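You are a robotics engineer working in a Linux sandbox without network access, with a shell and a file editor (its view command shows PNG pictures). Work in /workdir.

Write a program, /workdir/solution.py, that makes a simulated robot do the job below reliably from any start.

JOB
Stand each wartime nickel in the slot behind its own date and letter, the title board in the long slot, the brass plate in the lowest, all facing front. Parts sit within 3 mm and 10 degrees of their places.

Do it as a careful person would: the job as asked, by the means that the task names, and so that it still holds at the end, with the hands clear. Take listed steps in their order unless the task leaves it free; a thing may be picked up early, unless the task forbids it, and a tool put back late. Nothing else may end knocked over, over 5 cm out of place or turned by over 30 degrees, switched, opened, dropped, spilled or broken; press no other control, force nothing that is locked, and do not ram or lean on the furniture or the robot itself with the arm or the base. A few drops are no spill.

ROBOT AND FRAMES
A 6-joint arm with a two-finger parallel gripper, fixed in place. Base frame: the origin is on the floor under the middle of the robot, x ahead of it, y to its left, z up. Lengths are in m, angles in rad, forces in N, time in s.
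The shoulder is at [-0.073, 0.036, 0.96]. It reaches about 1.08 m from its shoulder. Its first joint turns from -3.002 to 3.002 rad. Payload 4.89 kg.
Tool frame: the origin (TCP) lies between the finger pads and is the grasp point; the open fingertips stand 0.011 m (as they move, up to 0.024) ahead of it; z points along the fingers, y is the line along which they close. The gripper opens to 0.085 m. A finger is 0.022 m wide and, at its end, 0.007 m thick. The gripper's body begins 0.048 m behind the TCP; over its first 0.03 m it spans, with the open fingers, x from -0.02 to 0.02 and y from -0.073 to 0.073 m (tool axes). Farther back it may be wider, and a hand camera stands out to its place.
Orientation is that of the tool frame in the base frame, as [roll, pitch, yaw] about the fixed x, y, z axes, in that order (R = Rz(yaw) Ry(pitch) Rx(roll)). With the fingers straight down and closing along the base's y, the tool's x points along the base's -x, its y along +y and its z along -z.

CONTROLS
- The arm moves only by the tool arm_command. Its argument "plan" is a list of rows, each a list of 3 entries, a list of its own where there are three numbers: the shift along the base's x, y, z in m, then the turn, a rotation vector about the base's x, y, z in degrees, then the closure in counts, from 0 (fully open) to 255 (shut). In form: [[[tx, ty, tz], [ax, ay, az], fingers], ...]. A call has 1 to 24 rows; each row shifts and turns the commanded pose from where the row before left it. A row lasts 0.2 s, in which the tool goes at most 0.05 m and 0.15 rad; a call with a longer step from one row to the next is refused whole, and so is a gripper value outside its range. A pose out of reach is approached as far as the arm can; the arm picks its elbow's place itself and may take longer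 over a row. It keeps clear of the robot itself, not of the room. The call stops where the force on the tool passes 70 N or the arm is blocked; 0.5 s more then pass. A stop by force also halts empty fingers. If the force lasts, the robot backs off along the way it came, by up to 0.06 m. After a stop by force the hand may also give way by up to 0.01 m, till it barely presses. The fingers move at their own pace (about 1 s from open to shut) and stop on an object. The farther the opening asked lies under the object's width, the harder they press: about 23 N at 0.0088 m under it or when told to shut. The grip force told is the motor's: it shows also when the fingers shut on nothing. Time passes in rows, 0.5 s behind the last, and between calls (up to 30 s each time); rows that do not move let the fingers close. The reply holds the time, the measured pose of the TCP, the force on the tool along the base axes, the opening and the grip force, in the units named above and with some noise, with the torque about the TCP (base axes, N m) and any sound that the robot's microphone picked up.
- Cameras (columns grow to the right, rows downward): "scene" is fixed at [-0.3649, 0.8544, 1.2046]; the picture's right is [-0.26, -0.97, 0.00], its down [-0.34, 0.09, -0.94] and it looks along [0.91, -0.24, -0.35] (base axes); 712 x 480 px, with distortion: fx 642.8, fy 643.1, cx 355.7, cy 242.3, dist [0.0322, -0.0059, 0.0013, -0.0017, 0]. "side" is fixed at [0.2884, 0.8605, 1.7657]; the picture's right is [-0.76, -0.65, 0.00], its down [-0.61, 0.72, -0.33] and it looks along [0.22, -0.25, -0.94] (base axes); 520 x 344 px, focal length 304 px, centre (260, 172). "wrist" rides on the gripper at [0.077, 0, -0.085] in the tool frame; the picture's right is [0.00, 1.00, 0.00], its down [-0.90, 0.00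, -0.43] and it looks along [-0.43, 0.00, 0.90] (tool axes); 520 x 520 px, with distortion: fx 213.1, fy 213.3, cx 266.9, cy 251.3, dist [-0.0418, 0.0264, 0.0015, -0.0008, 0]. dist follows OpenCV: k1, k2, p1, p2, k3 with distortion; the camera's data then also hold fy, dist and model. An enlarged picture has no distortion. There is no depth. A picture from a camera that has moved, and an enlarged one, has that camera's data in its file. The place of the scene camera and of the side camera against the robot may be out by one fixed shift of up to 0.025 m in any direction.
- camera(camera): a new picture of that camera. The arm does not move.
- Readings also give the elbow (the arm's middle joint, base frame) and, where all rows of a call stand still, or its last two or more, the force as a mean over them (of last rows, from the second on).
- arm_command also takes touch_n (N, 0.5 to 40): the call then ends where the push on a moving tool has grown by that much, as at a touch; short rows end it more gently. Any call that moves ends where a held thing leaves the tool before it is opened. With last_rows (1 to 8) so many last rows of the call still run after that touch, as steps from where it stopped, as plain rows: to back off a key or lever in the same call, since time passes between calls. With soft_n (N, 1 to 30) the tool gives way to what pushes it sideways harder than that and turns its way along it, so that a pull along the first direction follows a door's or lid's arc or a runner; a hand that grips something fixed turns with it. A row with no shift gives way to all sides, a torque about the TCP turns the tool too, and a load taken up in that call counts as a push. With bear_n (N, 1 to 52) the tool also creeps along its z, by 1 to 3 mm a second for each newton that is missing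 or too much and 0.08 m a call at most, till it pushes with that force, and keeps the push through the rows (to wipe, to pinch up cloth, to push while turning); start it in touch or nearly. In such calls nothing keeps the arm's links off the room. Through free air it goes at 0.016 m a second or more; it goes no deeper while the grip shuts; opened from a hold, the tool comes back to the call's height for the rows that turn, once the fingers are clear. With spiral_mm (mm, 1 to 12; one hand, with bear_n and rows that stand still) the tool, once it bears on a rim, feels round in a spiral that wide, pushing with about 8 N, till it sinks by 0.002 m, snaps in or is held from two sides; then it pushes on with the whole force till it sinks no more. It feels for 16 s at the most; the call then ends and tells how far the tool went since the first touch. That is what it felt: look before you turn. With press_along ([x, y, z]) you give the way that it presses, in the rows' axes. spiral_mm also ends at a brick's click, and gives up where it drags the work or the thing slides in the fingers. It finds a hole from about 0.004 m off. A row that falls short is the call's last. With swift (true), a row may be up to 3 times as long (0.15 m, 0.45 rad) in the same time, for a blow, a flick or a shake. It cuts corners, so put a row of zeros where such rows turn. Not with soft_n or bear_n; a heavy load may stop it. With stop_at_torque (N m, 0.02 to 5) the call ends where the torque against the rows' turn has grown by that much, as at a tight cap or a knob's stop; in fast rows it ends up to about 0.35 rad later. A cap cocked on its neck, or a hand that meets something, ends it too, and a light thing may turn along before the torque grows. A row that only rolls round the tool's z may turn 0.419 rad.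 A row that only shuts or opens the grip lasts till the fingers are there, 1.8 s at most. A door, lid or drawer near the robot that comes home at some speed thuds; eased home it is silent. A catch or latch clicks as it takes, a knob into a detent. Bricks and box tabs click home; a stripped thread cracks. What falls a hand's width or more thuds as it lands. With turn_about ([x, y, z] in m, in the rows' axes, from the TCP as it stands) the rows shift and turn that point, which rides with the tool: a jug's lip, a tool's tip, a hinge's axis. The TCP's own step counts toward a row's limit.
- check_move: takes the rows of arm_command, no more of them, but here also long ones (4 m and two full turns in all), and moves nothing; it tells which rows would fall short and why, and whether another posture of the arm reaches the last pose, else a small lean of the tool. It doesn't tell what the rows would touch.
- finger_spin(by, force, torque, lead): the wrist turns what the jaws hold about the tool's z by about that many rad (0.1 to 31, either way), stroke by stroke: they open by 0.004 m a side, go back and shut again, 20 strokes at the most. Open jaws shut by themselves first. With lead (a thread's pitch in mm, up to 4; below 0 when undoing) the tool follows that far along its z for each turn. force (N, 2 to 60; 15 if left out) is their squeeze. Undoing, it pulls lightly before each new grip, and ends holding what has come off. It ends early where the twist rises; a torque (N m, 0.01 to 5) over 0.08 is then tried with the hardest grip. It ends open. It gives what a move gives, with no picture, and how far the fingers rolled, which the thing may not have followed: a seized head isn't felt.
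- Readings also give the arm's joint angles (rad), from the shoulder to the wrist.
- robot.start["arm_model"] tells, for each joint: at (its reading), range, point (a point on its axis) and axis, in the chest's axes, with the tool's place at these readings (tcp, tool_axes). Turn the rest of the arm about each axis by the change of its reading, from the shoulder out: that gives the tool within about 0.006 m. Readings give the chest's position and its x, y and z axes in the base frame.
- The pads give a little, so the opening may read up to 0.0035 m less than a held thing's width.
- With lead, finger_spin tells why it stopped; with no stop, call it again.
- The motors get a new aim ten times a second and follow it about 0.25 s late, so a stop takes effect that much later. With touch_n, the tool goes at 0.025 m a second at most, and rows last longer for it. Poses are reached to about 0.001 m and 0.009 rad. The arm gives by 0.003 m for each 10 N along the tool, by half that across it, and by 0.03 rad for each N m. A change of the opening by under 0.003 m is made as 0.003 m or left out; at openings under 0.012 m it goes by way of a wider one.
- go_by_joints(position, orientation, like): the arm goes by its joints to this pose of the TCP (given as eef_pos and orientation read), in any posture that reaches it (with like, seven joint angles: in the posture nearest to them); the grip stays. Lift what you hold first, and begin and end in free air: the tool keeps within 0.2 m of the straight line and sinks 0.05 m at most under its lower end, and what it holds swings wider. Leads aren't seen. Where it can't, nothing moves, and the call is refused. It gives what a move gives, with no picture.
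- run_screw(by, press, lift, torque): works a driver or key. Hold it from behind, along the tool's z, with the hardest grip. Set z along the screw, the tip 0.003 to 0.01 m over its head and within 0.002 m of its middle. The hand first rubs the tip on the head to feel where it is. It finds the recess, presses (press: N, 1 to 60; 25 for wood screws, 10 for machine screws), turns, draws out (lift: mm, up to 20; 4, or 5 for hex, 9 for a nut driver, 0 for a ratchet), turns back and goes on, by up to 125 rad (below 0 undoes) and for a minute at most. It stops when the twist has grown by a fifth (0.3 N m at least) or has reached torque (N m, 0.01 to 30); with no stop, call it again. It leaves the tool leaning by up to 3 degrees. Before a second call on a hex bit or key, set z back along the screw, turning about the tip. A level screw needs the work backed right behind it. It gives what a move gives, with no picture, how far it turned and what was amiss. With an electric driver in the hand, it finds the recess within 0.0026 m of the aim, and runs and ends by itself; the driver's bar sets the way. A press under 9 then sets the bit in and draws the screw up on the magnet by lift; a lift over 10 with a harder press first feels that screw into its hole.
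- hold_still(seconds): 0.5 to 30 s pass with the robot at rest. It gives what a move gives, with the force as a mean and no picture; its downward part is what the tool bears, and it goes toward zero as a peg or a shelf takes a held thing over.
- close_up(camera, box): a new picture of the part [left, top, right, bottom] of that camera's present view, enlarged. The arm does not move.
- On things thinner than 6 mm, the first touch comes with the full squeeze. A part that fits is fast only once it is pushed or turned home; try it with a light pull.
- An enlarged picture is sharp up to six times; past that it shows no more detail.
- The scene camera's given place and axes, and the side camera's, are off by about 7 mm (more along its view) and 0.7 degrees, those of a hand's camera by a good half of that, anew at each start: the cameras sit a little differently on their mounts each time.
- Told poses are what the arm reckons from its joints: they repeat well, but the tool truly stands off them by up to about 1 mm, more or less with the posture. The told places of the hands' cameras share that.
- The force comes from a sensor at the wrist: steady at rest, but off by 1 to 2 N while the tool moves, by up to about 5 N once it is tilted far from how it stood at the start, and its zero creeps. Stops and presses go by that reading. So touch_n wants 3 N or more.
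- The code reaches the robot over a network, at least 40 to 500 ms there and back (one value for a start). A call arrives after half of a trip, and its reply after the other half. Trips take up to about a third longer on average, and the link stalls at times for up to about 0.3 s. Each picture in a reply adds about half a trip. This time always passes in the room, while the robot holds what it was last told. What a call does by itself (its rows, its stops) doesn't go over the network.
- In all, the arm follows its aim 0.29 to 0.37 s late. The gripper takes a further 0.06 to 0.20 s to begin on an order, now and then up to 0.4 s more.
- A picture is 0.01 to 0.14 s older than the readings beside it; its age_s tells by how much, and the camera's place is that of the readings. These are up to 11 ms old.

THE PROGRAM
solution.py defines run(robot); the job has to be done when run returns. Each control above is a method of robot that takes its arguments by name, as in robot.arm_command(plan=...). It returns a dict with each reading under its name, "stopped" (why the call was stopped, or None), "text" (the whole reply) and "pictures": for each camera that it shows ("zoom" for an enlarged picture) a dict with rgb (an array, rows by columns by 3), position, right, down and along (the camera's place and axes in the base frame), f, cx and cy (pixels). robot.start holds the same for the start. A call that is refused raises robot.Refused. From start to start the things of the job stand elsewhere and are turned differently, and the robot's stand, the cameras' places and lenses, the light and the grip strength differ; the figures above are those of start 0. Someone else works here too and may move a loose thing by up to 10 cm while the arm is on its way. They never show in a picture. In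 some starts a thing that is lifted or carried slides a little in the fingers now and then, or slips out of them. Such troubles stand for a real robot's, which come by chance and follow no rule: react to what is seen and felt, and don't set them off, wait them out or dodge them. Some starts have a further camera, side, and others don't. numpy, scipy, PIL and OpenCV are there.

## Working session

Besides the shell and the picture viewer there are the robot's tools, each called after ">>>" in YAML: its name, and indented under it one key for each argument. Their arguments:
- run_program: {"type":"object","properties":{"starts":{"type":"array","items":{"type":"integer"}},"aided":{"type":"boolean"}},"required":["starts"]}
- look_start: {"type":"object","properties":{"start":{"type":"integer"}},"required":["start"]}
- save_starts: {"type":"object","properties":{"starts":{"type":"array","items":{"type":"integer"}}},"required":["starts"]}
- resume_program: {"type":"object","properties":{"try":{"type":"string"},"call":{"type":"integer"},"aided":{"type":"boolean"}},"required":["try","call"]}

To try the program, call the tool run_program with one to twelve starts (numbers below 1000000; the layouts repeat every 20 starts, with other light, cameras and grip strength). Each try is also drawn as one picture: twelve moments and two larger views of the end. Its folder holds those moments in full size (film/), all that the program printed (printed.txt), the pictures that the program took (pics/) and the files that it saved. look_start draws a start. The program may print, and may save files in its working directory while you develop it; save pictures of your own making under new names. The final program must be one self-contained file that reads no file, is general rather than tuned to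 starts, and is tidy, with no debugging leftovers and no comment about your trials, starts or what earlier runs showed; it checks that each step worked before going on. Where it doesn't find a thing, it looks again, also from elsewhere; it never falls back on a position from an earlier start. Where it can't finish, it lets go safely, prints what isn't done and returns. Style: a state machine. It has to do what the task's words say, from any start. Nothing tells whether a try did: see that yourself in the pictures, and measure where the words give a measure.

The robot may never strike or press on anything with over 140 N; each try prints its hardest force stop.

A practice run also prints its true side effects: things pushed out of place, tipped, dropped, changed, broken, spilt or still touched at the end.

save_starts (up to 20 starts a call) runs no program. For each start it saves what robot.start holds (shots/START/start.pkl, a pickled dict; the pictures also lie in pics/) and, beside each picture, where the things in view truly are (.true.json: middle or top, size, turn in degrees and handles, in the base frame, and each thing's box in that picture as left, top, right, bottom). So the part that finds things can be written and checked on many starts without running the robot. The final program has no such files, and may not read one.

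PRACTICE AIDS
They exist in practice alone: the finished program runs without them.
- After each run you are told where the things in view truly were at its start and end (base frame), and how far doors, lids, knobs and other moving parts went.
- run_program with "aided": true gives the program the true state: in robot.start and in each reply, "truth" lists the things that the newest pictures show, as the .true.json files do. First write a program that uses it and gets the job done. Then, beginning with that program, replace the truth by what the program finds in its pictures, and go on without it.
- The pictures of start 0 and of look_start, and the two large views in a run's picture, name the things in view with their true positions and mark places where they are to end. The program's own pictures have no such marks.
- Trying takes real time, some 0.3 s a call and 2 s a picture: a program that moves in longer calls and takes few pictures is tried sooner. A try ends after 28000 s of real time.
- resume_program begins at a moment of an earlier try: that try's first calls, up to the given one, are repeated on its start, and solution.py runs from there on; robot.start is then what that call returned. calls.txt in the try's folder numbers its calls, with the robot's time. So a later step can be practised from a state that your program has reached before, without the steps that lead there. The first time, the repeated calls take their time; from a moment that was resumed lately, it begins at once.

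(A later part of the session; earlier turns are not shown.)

View /workdir/m.png

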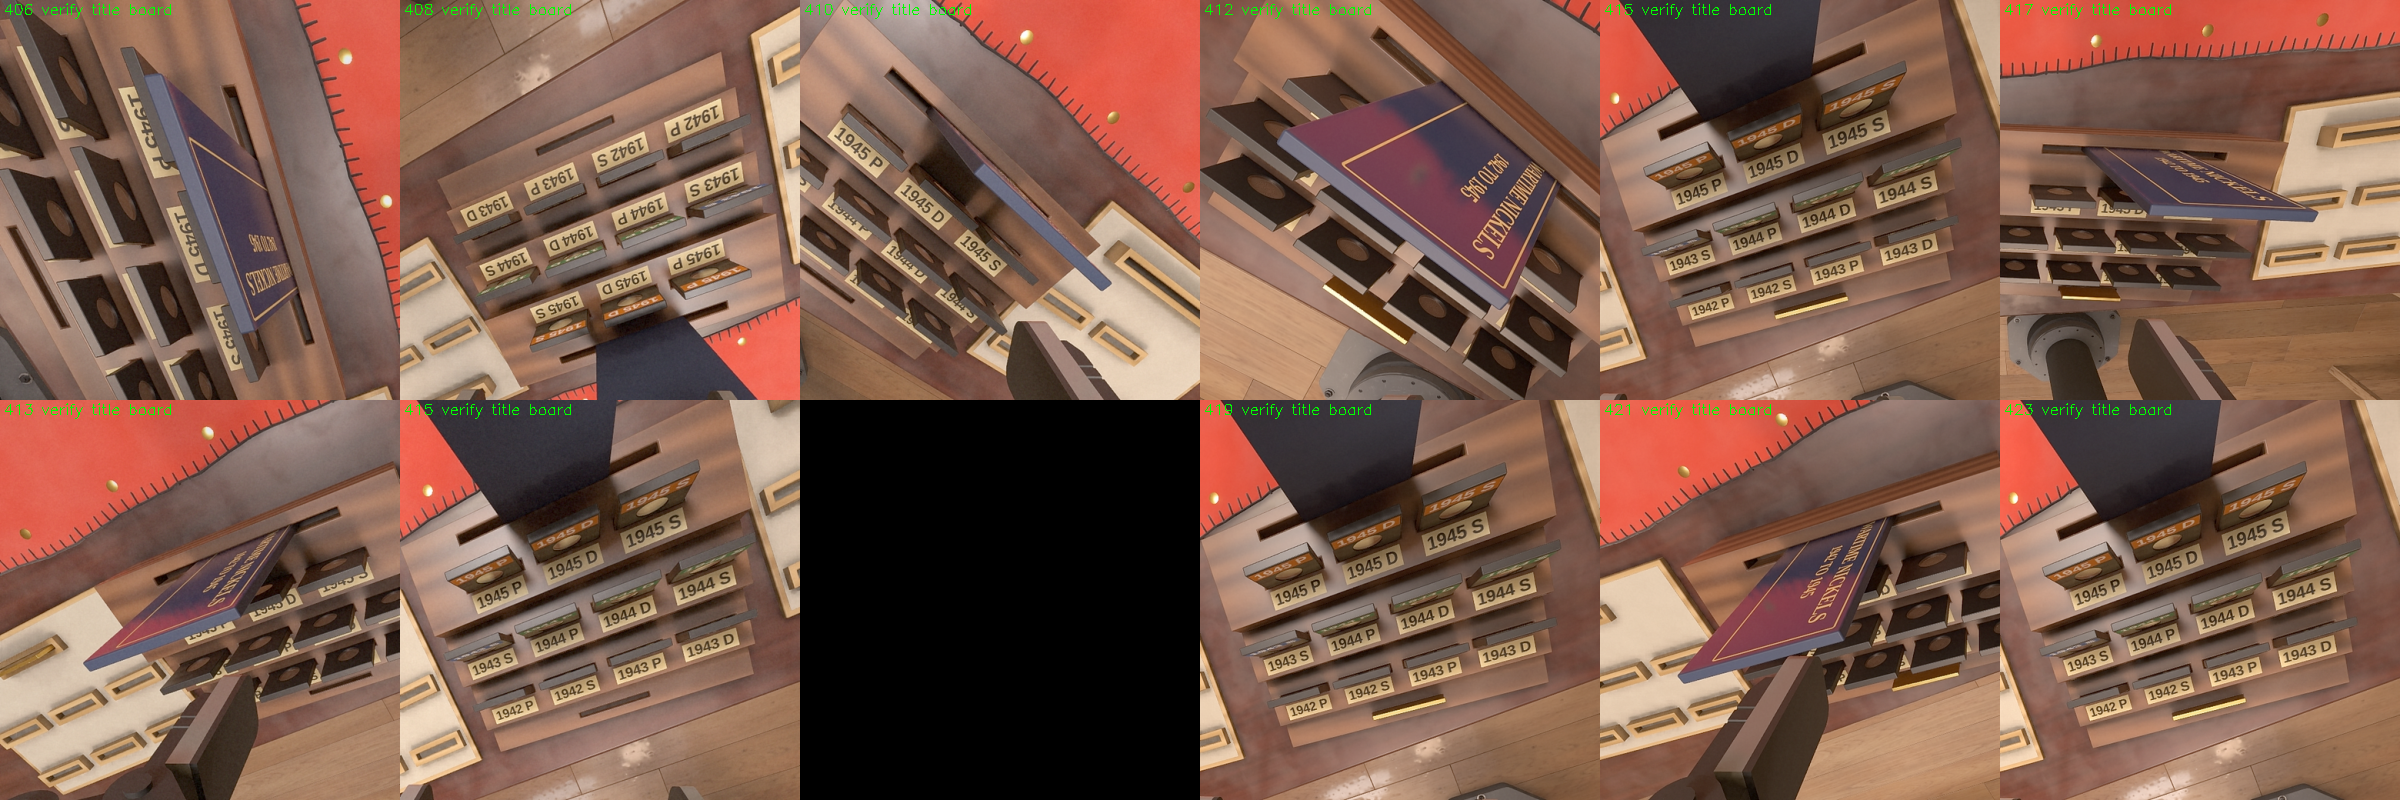

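```bash
cd /workdir && ls && wc -l src/*.py && diff -r old/src_v5 src | head -80
```

```text
build.py
dev
kin.py
m.png
m2.png
m3.png
m5.png
mont.py
o1.txt
o2.txt
old
ov.py
ov_scene.png
ov_side.png
ov_wrist.png
pics
runs
shots
solution.py
src
start0
  231 src/a_model.py
  253 src/b_vision.py
  213 src/b_vision2.py
  258 src/c_arm.py
  158 src/d_plan.py
  236 src/e_room.py
  515 src/f_job.py
   69 src/zz_dev.py
 1933 total
diff -r old/src_v5/b_vision2.py src/b_vision2.py
5a6
> OVER_KNOWN = 0.5
61a63
>         self.known = np.array([frame[:3, 3] for frame, _ in known]).reshape(-1, 3)
66a69
>         weight = np.maximum(self.free, OVER_KNOWN * (part.kind is HOLDER))
72c75
<         slant = np.dstack([yy - xx, -2 * xy]) * (self.free / (size * (size + 0.035)))[..., None]
---
>         slant = np.dstack([yy - xx, -2 * xy]) * (weight / (size * (size + 0.035)))[..., None]
93,94c96
<             if (len(hull) < 8 or len(region) < 0.985 * area
<                     or self.free[region[:, 1], region[:, 0]].mean() < 0.7):
---
>             if len(hull) < 8 or len(region) < 0.985 * area:
101c103,105
<             if ratio > 0.18 and all(np.linalg.norm(centre - c) > 8 * MM for c, _ in found):
---
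>             aside = np.linalg.norm(np.cross(self.known - self.view.eye, ray), axis=1)
>             if (ratio > 0.18 and aside.min(initial=1) > 8 * MM
>                     and all(np.linalg.norm(centre - other) > 8 * MM for other, _ in found)):
diff -r old/src_v5/e_room.py src/e_room.py
233c233
<         clear = score > (0.45 if part.kind is HOLDER else 0.6) and tint > 0
---
>         clear = score > (0.55 if part.kind is HOLDER else 0.6) and tint > 0
```

```bash
cd /workdir && cat src/f_job.py
```

```text
# ---------------------------------------------------------------- the job

MOST_STATES = 900
MOST_ATTEMPTS = 16
MOST_SEARCHES = 3
TOUCH = 5
STAND_OUTLINE = corners([0.26, 0.14, 0.04]) + [0, -0.012, 0.05]
AROUND = np.array([[-0.14, 0, 0.21], [-0.04, 0.11, 0.23], [0.06, 0, 0.23], [-0.04, -0.11, 0.23]])
# Shifts in mm along and across a slot at which to feel for it.
FEELS_BY_FACES = [(0, 0), (2.5, 0), (-2.5, 0), (5, 0), (-5, 0), (0, 1.8), (0, -1.8), (7.5, 0),
                  (-7.5, 0)]
FEELS_BY_EDGES = [(0, 0), (0, 2), (0, -2), (2, 0), (-2, 0), (0, 4), (0, -4), (0, 6)]


class Job:
    """The state machine. Each state is a method that returns the next one, or None at the end."""

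    def __init__(self, robot):
        self.robot = robot
        self.arm = Arm(robot)
        self.eye = Eye(self.arm)
        self.room = Room(self.arm.base[2] - 0.2)
        self.planners = {kind: Planner(self.arm, kind, grasps_of(kind)) for kind in KINDS}
        self.chance = np.random.default_rng(0)
        self.part = None        # the part being dealt with
        self.fresh = None       # the part that has just been sighted
        self.grasp = None
        self.in_hand = None     # the held part's frame in the tool's
        self.source = None      # the tool's pose on taking it
        self.target = None      # the frame at which it is to be set down
        self.leads = [(0, 0)]   # how far the slots have led the tool aside, in the stand's axes
        self.misses = 0
        self.scans = 0
        self.inspected = False

    def run(self):
        state = self.find_stand
        for _ in range(MOST_STATES):
            state = self.step(state)
            if state is None:
                return
        if self.in_hand is not None:
            self.step(self.put_back)
        self.finish()

    def step(self, state):
        try:
            return state()
        except Slipped:
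            return self.lose
        except self.robot.Refused:
            return self.regain

    # ------------------------------------------------------------ moving and looking

    def headroom(self, tools):
        """How far the tool must rise for the arm and its load to clear all that stands."""
        boxes = self.room.fixtures() + self.room.others()
        tops = [carry(frame, corners(size))[:, 2].max() for frame, size in boxes]
        points = hand_points(0.05)
        if self.in_hand is not None:
            points = np.vstack([points, carry(self.in_hand, corners(self.part.kind.size))])
        lowest = min(carry(tools, points)[..., 2].min(),
                     self.arm.links(tools)[..., 2].min() - LINK_RADIUS)
        return max(max(self.room.table + 0.1, *tops) + 18 * MM - lowest, 0)

    def aloft(self, tool):
        return shifted(tool, UP * self.headroom(tool))

    def cross_to(self, goal, rest=2):
        """Goes up and across until the tool is over the goal, clear of all that stands."""
        start, over = self.aloft(self.arm.aim), self.aloft(goal)
        extra = UP * self.headroom(np.array(self.arm.path(start, over, 0.05)))
        route = [shifted(start, extra)] * 2 if distance(start, self.arm.aim) > 3 * MM else []
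        return self.arm.move(*route, shifted(over, extra), over, rest=rest)

    def come_down_on(self, goal):
        """Goes over the goal and down to it, feeling its way. Tells whether it got there."""
        if not self.cross_to(goal):
            return False
        self.arm.tare()
        return self.arm.move(self.aloft(goal), goal, step=0.012, touch=TOUCH)

    def view_from(self, place, points, like=None):
        self.cross_to(self.eye.vantage(place, points, self.arm.aim if like is None else like))
        return self.eye.look(points)

    def view_of_face(self, frame, kind, also=(), side=0.0):
        """A view of a part that stands at the frame, and of some more points."""
        outline = np.vstack([carry(frame, corners(kind.size + [0.03, 0.02, 0.01])), *also])
        offset = (turn(UP * side) @ frame)[:3, 1] * -0.115 + UP * 0.185
        return self.view_from(frame[:3, 3] + offset * (1.35 if kind is TITLE else 1), outline)

    def scan_views(self):
        """Wide views of the table, first of where the stand was or the fixed camera looks."""
        scene, stand = self.robot.start["pictures"]["scene"], self.room.stand
        aim = scene["position"] + scene["along"] * 1.15 if stand is None else stand[:3, 3]
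        for side in np.array([0, 30, -30, 60, -60, 90, -90]) + self.chance.normal(0, 4, 7):
            angle = np.clip(bearing(aim - self.arm.base) + side * DEG, -2.6, 2.6)
            spot = self.arm.base * [1, 1, 0] + heading(angle) * 0.74 + UP * self.room.table
            area = carry(upright(spot, angle), corners([0.42, 0.5, 0]))
            yield self.view_from(spot - 0.1 * heading(angle) + 0.42 * UP, area,
                                 tool_pose(spot, angle + math.pi))

    def resight_stand(self, toward=(0, 0, 0), like=None):
        """Looks at the stand from its front, or else for it. Gives the view, or None."""
        for retry in range(3):
            stand = self.room.stand
            place = np.array(toward) * [0.5, 0.2, 0] + [0, -0.04, 0.3 + 0.03 * retry]
            view = self.view_from(carry(stand, place), carry(stand, STAND_OUTLINE), like)
            if self.room.note_stand(view, True):
                if distance(stand, self.room.stand) < 15 * MM:
                    return view
            elif not any(self.room.note_stand(wide, True) for wide in self.scan_views()):
                break
            like = None
        return None

    # ------------------------------------------------------------ finding things

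    def find_stand(self):
        self.scans += 1
        for view in self.scan_views() if self.scans <= MOST_SEARCHES else []:
            for rise in (0, 0.035, -0.035):
                found = self.room.spot_stand(view, self.room.table + rise, LOOSE)
                if found:
                    self.room.stand = found[0]
                    return self.calibrate
        return self.find_stand if self.scans < MOST_SEARCHES else self.finish

    def calibrate(self):
        """Fits the camera's mount and the stand's frame to views from several sides."""
        room, groups = self.room, []
        stances = ((0, -28), (-80, 0), (-140, 10), (0, 12), (80, -20), (140, 0))
        for yaw, tilt in stances * 2:
            middle = carry(room.stand, LABELS.mean(axis=0))
            tool = tool_pose(middle, bearing(self.arm.base - middle) + yaw * DEG)
            tool = tool @ turn([0, tilt * DEG, 0]) @ pose(-CAMERA[:3, 3] + [0.035, 0, -0.25])
            self.cross_to(self.arm.drawn_in(tool, 10 * MM))
            view = self.eye.look(carry(room.stand, STAND_OUTLINE))
            found = (track([view], room.stand, room.labels, LOOSE, 10 * MM, 8)
                     or room.spot_stand(view, room.stand[2, 3], LOOSE))
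            if found:
                groups.append(found[1])
                if self.fit_mount(sum(groups, []), found[0]) > 0.9:
                    groups = groups[-1:]
                    self.fit_mount(groups[0], found[0])
            if len(groups) == len(stances):
                break
        if len(groups) < 3:
            return self.find_stand
        views = [group[0].view for group in groups]
        scores = sum(np.array([date_scores(view, room.stand, label) for label in room.labels])
                     for view in views)
        dates = [DATES[k] for k in linear_sum_assignment(-scores)[1]]
        room.labels = [label_print(k, date) for k, date in enumerate(dates)]
        for label, date in zip(LABELS, dates):
            room.named[date].mouth = label + LABEL_TO_SLOT
        self.fit_mount(sight_all(views, room.stand, room.labels, 2 * MM), room.stand)
        room.table = room.stand[2, 3]
        return self.survey

    def fit_mount(self, sightings, prior):
        """Sets the mount and the stand's frame; gives the worst view's error in pixels."""
        views = {s.view for s in sightings}
        spread = np.r_[[5 * MM] * 3, [0.6 * DEG] * 3, LOOSE]

        def misfit(change):
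            for view in views:
                view.set_mount(change[:6] * spread[:6])
            frame = nudged(prior, change[6:] * spread[6:])
            return np.concatenate([s.misfit(frame) / 0.3 for s in sightings] + [change])
        change = least_squares(misfit, np.zeros(12), loss="soft_l1", f_scale=2.0).x
        misfit(change)
        self.eye.mount = change[:6] * spread[:6]
        self.room.stand = nudged(prior, change[6:] * spread[6:])
        return max(np.median([np.abs(s.misfit(self.room.stand)).mean()
                              for s in sightings if s.view is view]) for view in views)

    def survey_spots(self):
        """Frames to look at from the front: beside the stand, and around the parts found there."""
        room, seen = self.room, []
        middle = bearing(room.stand[:3, 3] - self.arm.base)
        foot = self.arm.base * [1, 1, 0] + UP * (room.table + 0.04)

        def novelty(frame):
            return min([1 / (1 + distance(frame, room.stand))] + [distance(frame, s) for s in seen])
        for radius, side in ((0.77, 25), (0.84, 38), (0.66, 32), (0.84, 14), (0.74, 55)):
            for angle in middle + (np.array([side, -side]) + self.chance.normal(0, 1.5, 2)) * DEG:
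                yield upright(foot + heading(angle) * radius, angle - math.pi / 2)
            for _ in range(2):
                found = [p.pose for p in room.parts if p.pose is not None and not p.moved]
                if found:
                    seen.append(max(found, key=novelty))
                    yield seen[-1]

    def survey(self):
        """Looks over the trays until each part that has not been handled yet is found."""
        def missing():
            return [part for part in self.room.parts if part.pose is None and not part.moved]
        for spot in self.survey_spots():
            if not missing():
                break
            outward = self.arm.outward(spot[:3, 3])
            like = tool_pose(spot[:3, 3], bearing(-outward), np.cross(outward, UP) * 0.5)
            area = carry(spot, corners([0.32, 0.27, 0]))
            self.room.note_standing(self.view_from(carry(spot, [0, -0.23, 0.26]), area, like))
        for part in missing():
            part.searches += 1
        return self.choose

    def search(self):
        """Looks for a part where it may have come to lie, from several sides."""
        part, room = self.part, self.room
        part.mislay()
        part.searches += 1
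        for spot in room.landing_spots(part, self.chance.uniform(0, math.tau)):
            found = self.locate(part, spot)
            if found and np.linalg.norm((found[0][:3, 3] - spot)[:2]) > 0.07:
                found = self.locate(part, np.array([*found[0][:2, 3], spot[2]]))
            if found:
                self.fresh = room.note_part(part, *found)
                break
        return self.choose

    def locate(self, part, spot):
        """The part's frame near that spot and the views that show its lettering; or None."""
        axes = upright(spot, bearing(spot - self.arm.base))
        area = carry(axes, corners([0.2, 0.2, 0.04]) * (1.35 if part.kind is TITLE else 1))
        places = carry(axes, AROUND + self.chance.normal(0, 8 * MM, AROUND.shape))
        views = [self.view_from(place, area) for place in places]
        found = self.room.by_lettering(views, part) or self.room.by_outline(views, part, spot)
        if found and not found[1] and abs(found[0][2, 1]) < 0.5:
            return orient(views + [self.view_of_face(found[0], part.kind)], part, found[0])
        return found

    # ------------------------------------------------------------ choosing

    def plan(self, part, last=False):
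        """The next move for a part as (cost, grasp, target), now or once all others are placed."""
        room, planner = self.room, self.planners[part.kind]
        others = room.others(part, seated=last)
        obstacles = room.fixtures() + others
        if self.in_hand is not None:
            take = np.where([grasp is self.grasp for grasp in planner.grasps], 0, np.inf)
        else:
            take = planner.stance(part.pose, obstacles, True,
                                  [grasp not in part.barred for grasp in planner.grasps])
        targets = [room.seat_of(part)]
        cost, grasp, first = planner.first_move(take, targets, obstacles)
        if cost > REGRASP_COST + 7:
            targets += room.stopovers(part, others, self.arm.base)
            cost, grasp, first = planner.first_move(take, targets, obstacles)
        return cost, grasp, targets[first]

    def urgency(self, part, cost):
        """How much harder the part would be to place later on. Front rows go first."""
        if part.berth is not None:
            return math.inf
        return min(self.plan(part, last=True)[0], 50) - cost - 10 * part.mouth[1]

    def choose(self):
        room = self.room
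        todo = [part for part in room.parts if not part.placed
                and part.attempts < MOST_ATTEMPTS and part.searches < MOST_SEARCHES]
        if not todo:
            return self.finish if self.inspected else self.inspect
        for self.part in todo:
            if self.part.pose is None:
                return self.survey if self.part.last is None else self.search
            if self.part.leans and self.part.attempts < MOST_ATTEMPTS / 2:
                return self.straighten
        free = [p for p in todo if not room.covered(p, room.seat_of(p), room.others(p))]
        clear = [p for p in free if not room.covered(p, p.pose, room.others(p))]
        for group, kind in itertools.product((clear, free), KINDS):
            costs = {part: self.plan(part)[0] for part in group if part.kind is kind}
            ready = [part for part, cost in costs.items() if cost < math.inf]
            if ready:
                self.part = max(ready, key=lambda p: len(ready) > 1 and self.urgency(p, costs[p]))
                return self.sight_part
        self.part = min(todo, key=lambda part: part.attempts)
        self.part.attempts += 4
        self.part.barred.clear()
        return self.search

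    # ------------------------------------------------------------ one part

    def sight_part(self):
        part, room = self.part, self.room
        if part is self.fresh:
            return self.take
        if part.moved:
            return self.search if part.berth is None else self.verify
        for side in (0, 30 * DEG):
            if room.note_resting(self.view_of_face(part.rest, part.kind, side=side), part):
                return self.take
        part.attempts += 1
        for other in room.parts:
            if not other.moved:
                other.mislay()
        return self.survey

    def close_on(self, frame):
        """Shuts the fingers round the part at that frame. Tells whether it is held."""
        arm, grasp = self.arm, self.grasp
        entry, *onward = grasp.ways_in(frame)
        before = entry @ pose([0, 0, -self.part.kind.overlap - 8 * MM])
        tip = [0, 0, fingertip(grasp.width)]
        self.fresh, self.inspected = None, False
        arm.set_opening(grasp.wide)
        if not self.come_down_on(before):
            return False
        arm.settle(before, tip)
        if arm.move(shifted(arm.aim, (entry - before)[:3, 3]), step=4 * MM, rest=1, touch=TOUCH):
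            arm.settle(entry, tip)
        if distance(arm.tool, entry) < 2.5 * MM:
            if onward:
                trim = (arm.aim - entry)[:3, 3]
                arm.move(*(shifted(tool, trim) for tool in onward), step=2 * MM)
            if arm.grip(grasp.width):
                self.source, self.in_hand = arm.tool, inverse(grasp.tool)
                self.in_hand[[0, 2], 3] = (inverse(arm.tool) @ frame)[[0, 2], 3]
                return True
        arm.open(grasp.wide)
        arm.move(arm.aim @ inverse(entry) @ before, step=0.01)
        return False

    def take(self):
        part = self.part
        part.attempts += 1
        cost, self.grasp, _ = self.plan(part)
        if cost == math.inf:
            self.fresh = None
            return self.choose
        if not self.close_on(self.planners[part.kind].leant(part.pose, self.grasp)):
            part.barred.append(self.grasp)
            return self.sight_part
        part.mislay()
        part.moved, self.misses = True, 0
        return self.lift

    def straighten(self):
        """Pinches the top of a part that leans in its slot, which sets it upright."""
        part, room = self.part, self.room
        part.attempts += 3
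        part.leans = False
        planner = Planner(self.arm, part.kind, pinches_of(part.kind))
        self.target = room.seat_of(part)
        costs = planner.stance(self.target, room.fixtures() + room.others(part), True)
        self.grasp = planner.grasps[costs.argmin()]
        if costs.min() < math.inf and self.close_on(planner.leant(self.target, self.grasp)):
            return self.release
        return self.choose

    def lift(self):
        self.arm.move(shifted(self.arm.aim, UP * (self.part.kind.rest_height + 5 * MM)),
                      step=6 * MM, rest=0)
        return self.sight_slot

    def sight_slot(self):
        """Sights the stand with the part in hand, and settles on the slot to put it in."""
        cost, _, self.target = self.plan(self.part)
        if cost < math.inf and self.room.in_stand(self.target):
            stand = self.room.stand
            if not self.resight_stand(carry(inverse(stand), self.target[:3, 3]), self.goal()):
                return self.put_back
            self.target = self.room.stand @ inverse(stand) @ self.target
            if distance(stand, self.room.stand) > 3 * MM:
                cost, _, self.target = self.plan(self.part)
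        if cost == math.inf:
            return self.put_back
        return self.insert if self.room.in_stand(self.target) else self.lay_down

    def goal(self, along=0, across=0):
        """The tool's pose with the part at its target, shifted along and across the slot."""
        frame = self.planners[self.part.kind].leant(self.target, self.grasp)
        shift = np.median(self.leads, axis=0) + [along * MM, across * MM]
        return shifted(frame @ inverse(self.in_hand), self.room.stand[:3, :2] @ shift)

    def push(self, goal, force, soft=True):
        """Lowers the part on the goal and presses. Gives by how much it stays too high."""
        arm, depth = self.arm, self.part.kind.slot_depth
        middle = carry(goal, self.in_hand[:3, 3])
        foot = carry(inverse(goal), middle - UP * self.part.kind.height(self.target) / 2)
        arm.settle(shifted(goal, UP * (arm.aim - goal)[2, 3]), foot)
        arm.move(shifted(arm.aim, UP * ((goal - arm.aim)[2, 3] + depth + 3 * MM)),
                 step=3 * MM, rest=0, touch=TOUCH)
        arm.press(force, soft)
        return (arm.tool - goal)[2, 3]

    def draw_out(self, goal, height):
        """Lifts the part until it is that high over the goal, and goes there."""
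        over = shifted(goal, UP * height)
        risen = shifted(self.arm.aim, UP * (over - self.arm.aim)[2, 3])
        self.arm.move(risen, risen, over, step=6 * MM)

    def note_lead(self):
        """Remembers how far aside of its goal the slot has taken the tool."""
        led = (self.arm.tool - self.goal())[:3, 3] @ self.room.stand[:3, :2]
        self.leads.append(np.median(self.leads, axis=0) + led)

    def insert(self):
        """A part that has slid down in the fingers is in the slot although the tool stays high."""
        depth, goal = self.part.kind.slot_depth, self.goal()
        arrived = self.come_down_on(shifted(goal, UP * (depth + HOVER)))
        gap = self.push(goal, self.grasp.force) if arrived else (self.arm.tool - goal)[2, 3]
        if abs(gap) < 1.5 * MM:
            self.note_lead()
        if -4 * MM < gap < (6 if self.part.kind is HOLDER else 3) * MM:
            return self.release
        self.misses += 1
        self.draw_out(goal, max(gap, 0) + depth + 8 * MM)
        if self.misses == 1:
            return self.sight_slot
        return self.feel_about if 0 < gap < depth + 2 * HOVER else self.put_back

    def feel_about(self):
        """Sets a part straight on the wood before the slot, then finds the slot by touch."""
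        depth, force = self.part.kind.slot_depth, self.grasp.force
        self.draw_out(self.goal(0, -7), (self.arm.aim - self.goal())[2, 3])
        rim = self.push(self.goal(0, -7), 1.6 * force, soft=False)
        if rim < 0.32 * depth:
            return self.release
        for feel in FEELS_BY_FACES if self.grasp.by_faces else FEELS_BY_EDGES:
            self.draw_out(self.goal(*feel), rim + 8 * MM)
            if rim - self.push(self.goal(*feel), force) > 0.68 * depth:
                self.note_lead()
                return self.release
        self.draw_out(self.goal(), rim + 8 * MM)
        return self.put_back

    def let_go(self):
        """Eases off slowly, lest the stand should rock; then opens and draws back."""
        arm = self.arm
        arm.move(arm.tool, step=1.2 * MM, rest=1)
        self.in_hand = None
        arm.open(self.grasp.narrow)
        arm.move(arm.aim @ pose([0, 0, -self.part.kind.overlap - 8 * MM]), step=0.012, rest=0)

    def release(self):
        self.part.pose, self.part.berth = self.target, inverse(self.room.stand) @ self.target
        self.part.barred.clear()
        self.let_go()
        return self.verify

    def set_down(self, goal, height):
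        if self.come_down_on(shifted(goal, UP * height)):
            self.arm.press(4)
        self.part.last = self.arm.tool @ self.in_hand
        self.let_go()
        return self.search

    def lay_down(self):
        """Leaves the held part on a tray, to be taken anew."""
        self.part.barred.clear()
        return self.set_down(self.goal(), 4 * MM)

    def put_back(self):
        """Sets the held part down where it was taken from."""
        self.part.barred.append(self.grasp)
        self.part.attempts += 2
        return self.set_down(self.source, self.part.kind.rest_height + HOVER)

    def verify(self):
        """Checks that the part stands down in the slot, and which way round."""
        part, room, views = self.part, self.room, []
        for side in (0, 60 * DEG, -60 * DEG):
            labels = carry(room.stand, LABELS)
            nearest = labels[np.argsort(np.linalg.norm(labels - part.pose[:3, 3], axis=1))[:4]]
            also = (nearest[:, None] + corners([0.05, 0.05, 0])).reshape(-1, 3)
            views.append(self.view_of_face(part.pose, part.kind, also, side))
            stand_seen = room.note_stand(views[-1], False)
            if room.note_slotted(views, part) and (part.placed or len(views) > 1):
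                self.fresh = part
                return self.choose
            if not stand_seen:
                self.resight_stand()
        part.mislay()
        return self.choose

    # ------------------------------------------------------------ troubles and the end

    def lose(self):
        """The part has slipped out: it is to be looked for under the hand."""
        self.part.mislay()
        self.part.read = False
        self.part.last, self.in_hand = self.arm.tool @ self.in_hand, None
        return self.choose

    def regain(self):
        """After a refused call: takes new readings and goes on from where the arm is."""
        self.arm.read(self.robot.hold_still(seconds=0.5))
        self.arm.aim = self.arm.tool
        if self.in_hand is not None:
            return self.put_back
        return self.choose if self.room.parts[0].mouth is not None else self.find_stand

    def inspect(self):
        """Checks once more that all the placed parts still stand as they should."""
        self.inspected = True
        view = self.resight_stand([0, -0.5, 0])
        for self.part in [part for part in self.room.parts if part.placed]:
            if not (view and self.room.note_slotted([view], self.part) and self.part.placed):
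                self.verify()
        return self.choose

    def finish(self):
        self.arm.move(shifted(self.aloft(self.arm.aim), UP * 0.03))
        missing = [part.name for part in self.room.parts if not part.placed]
        print("Not done: " + ", ".join(missing) if missing else "All parts stand in their slots.")


def run(robot):
    Job(robot).run()
```

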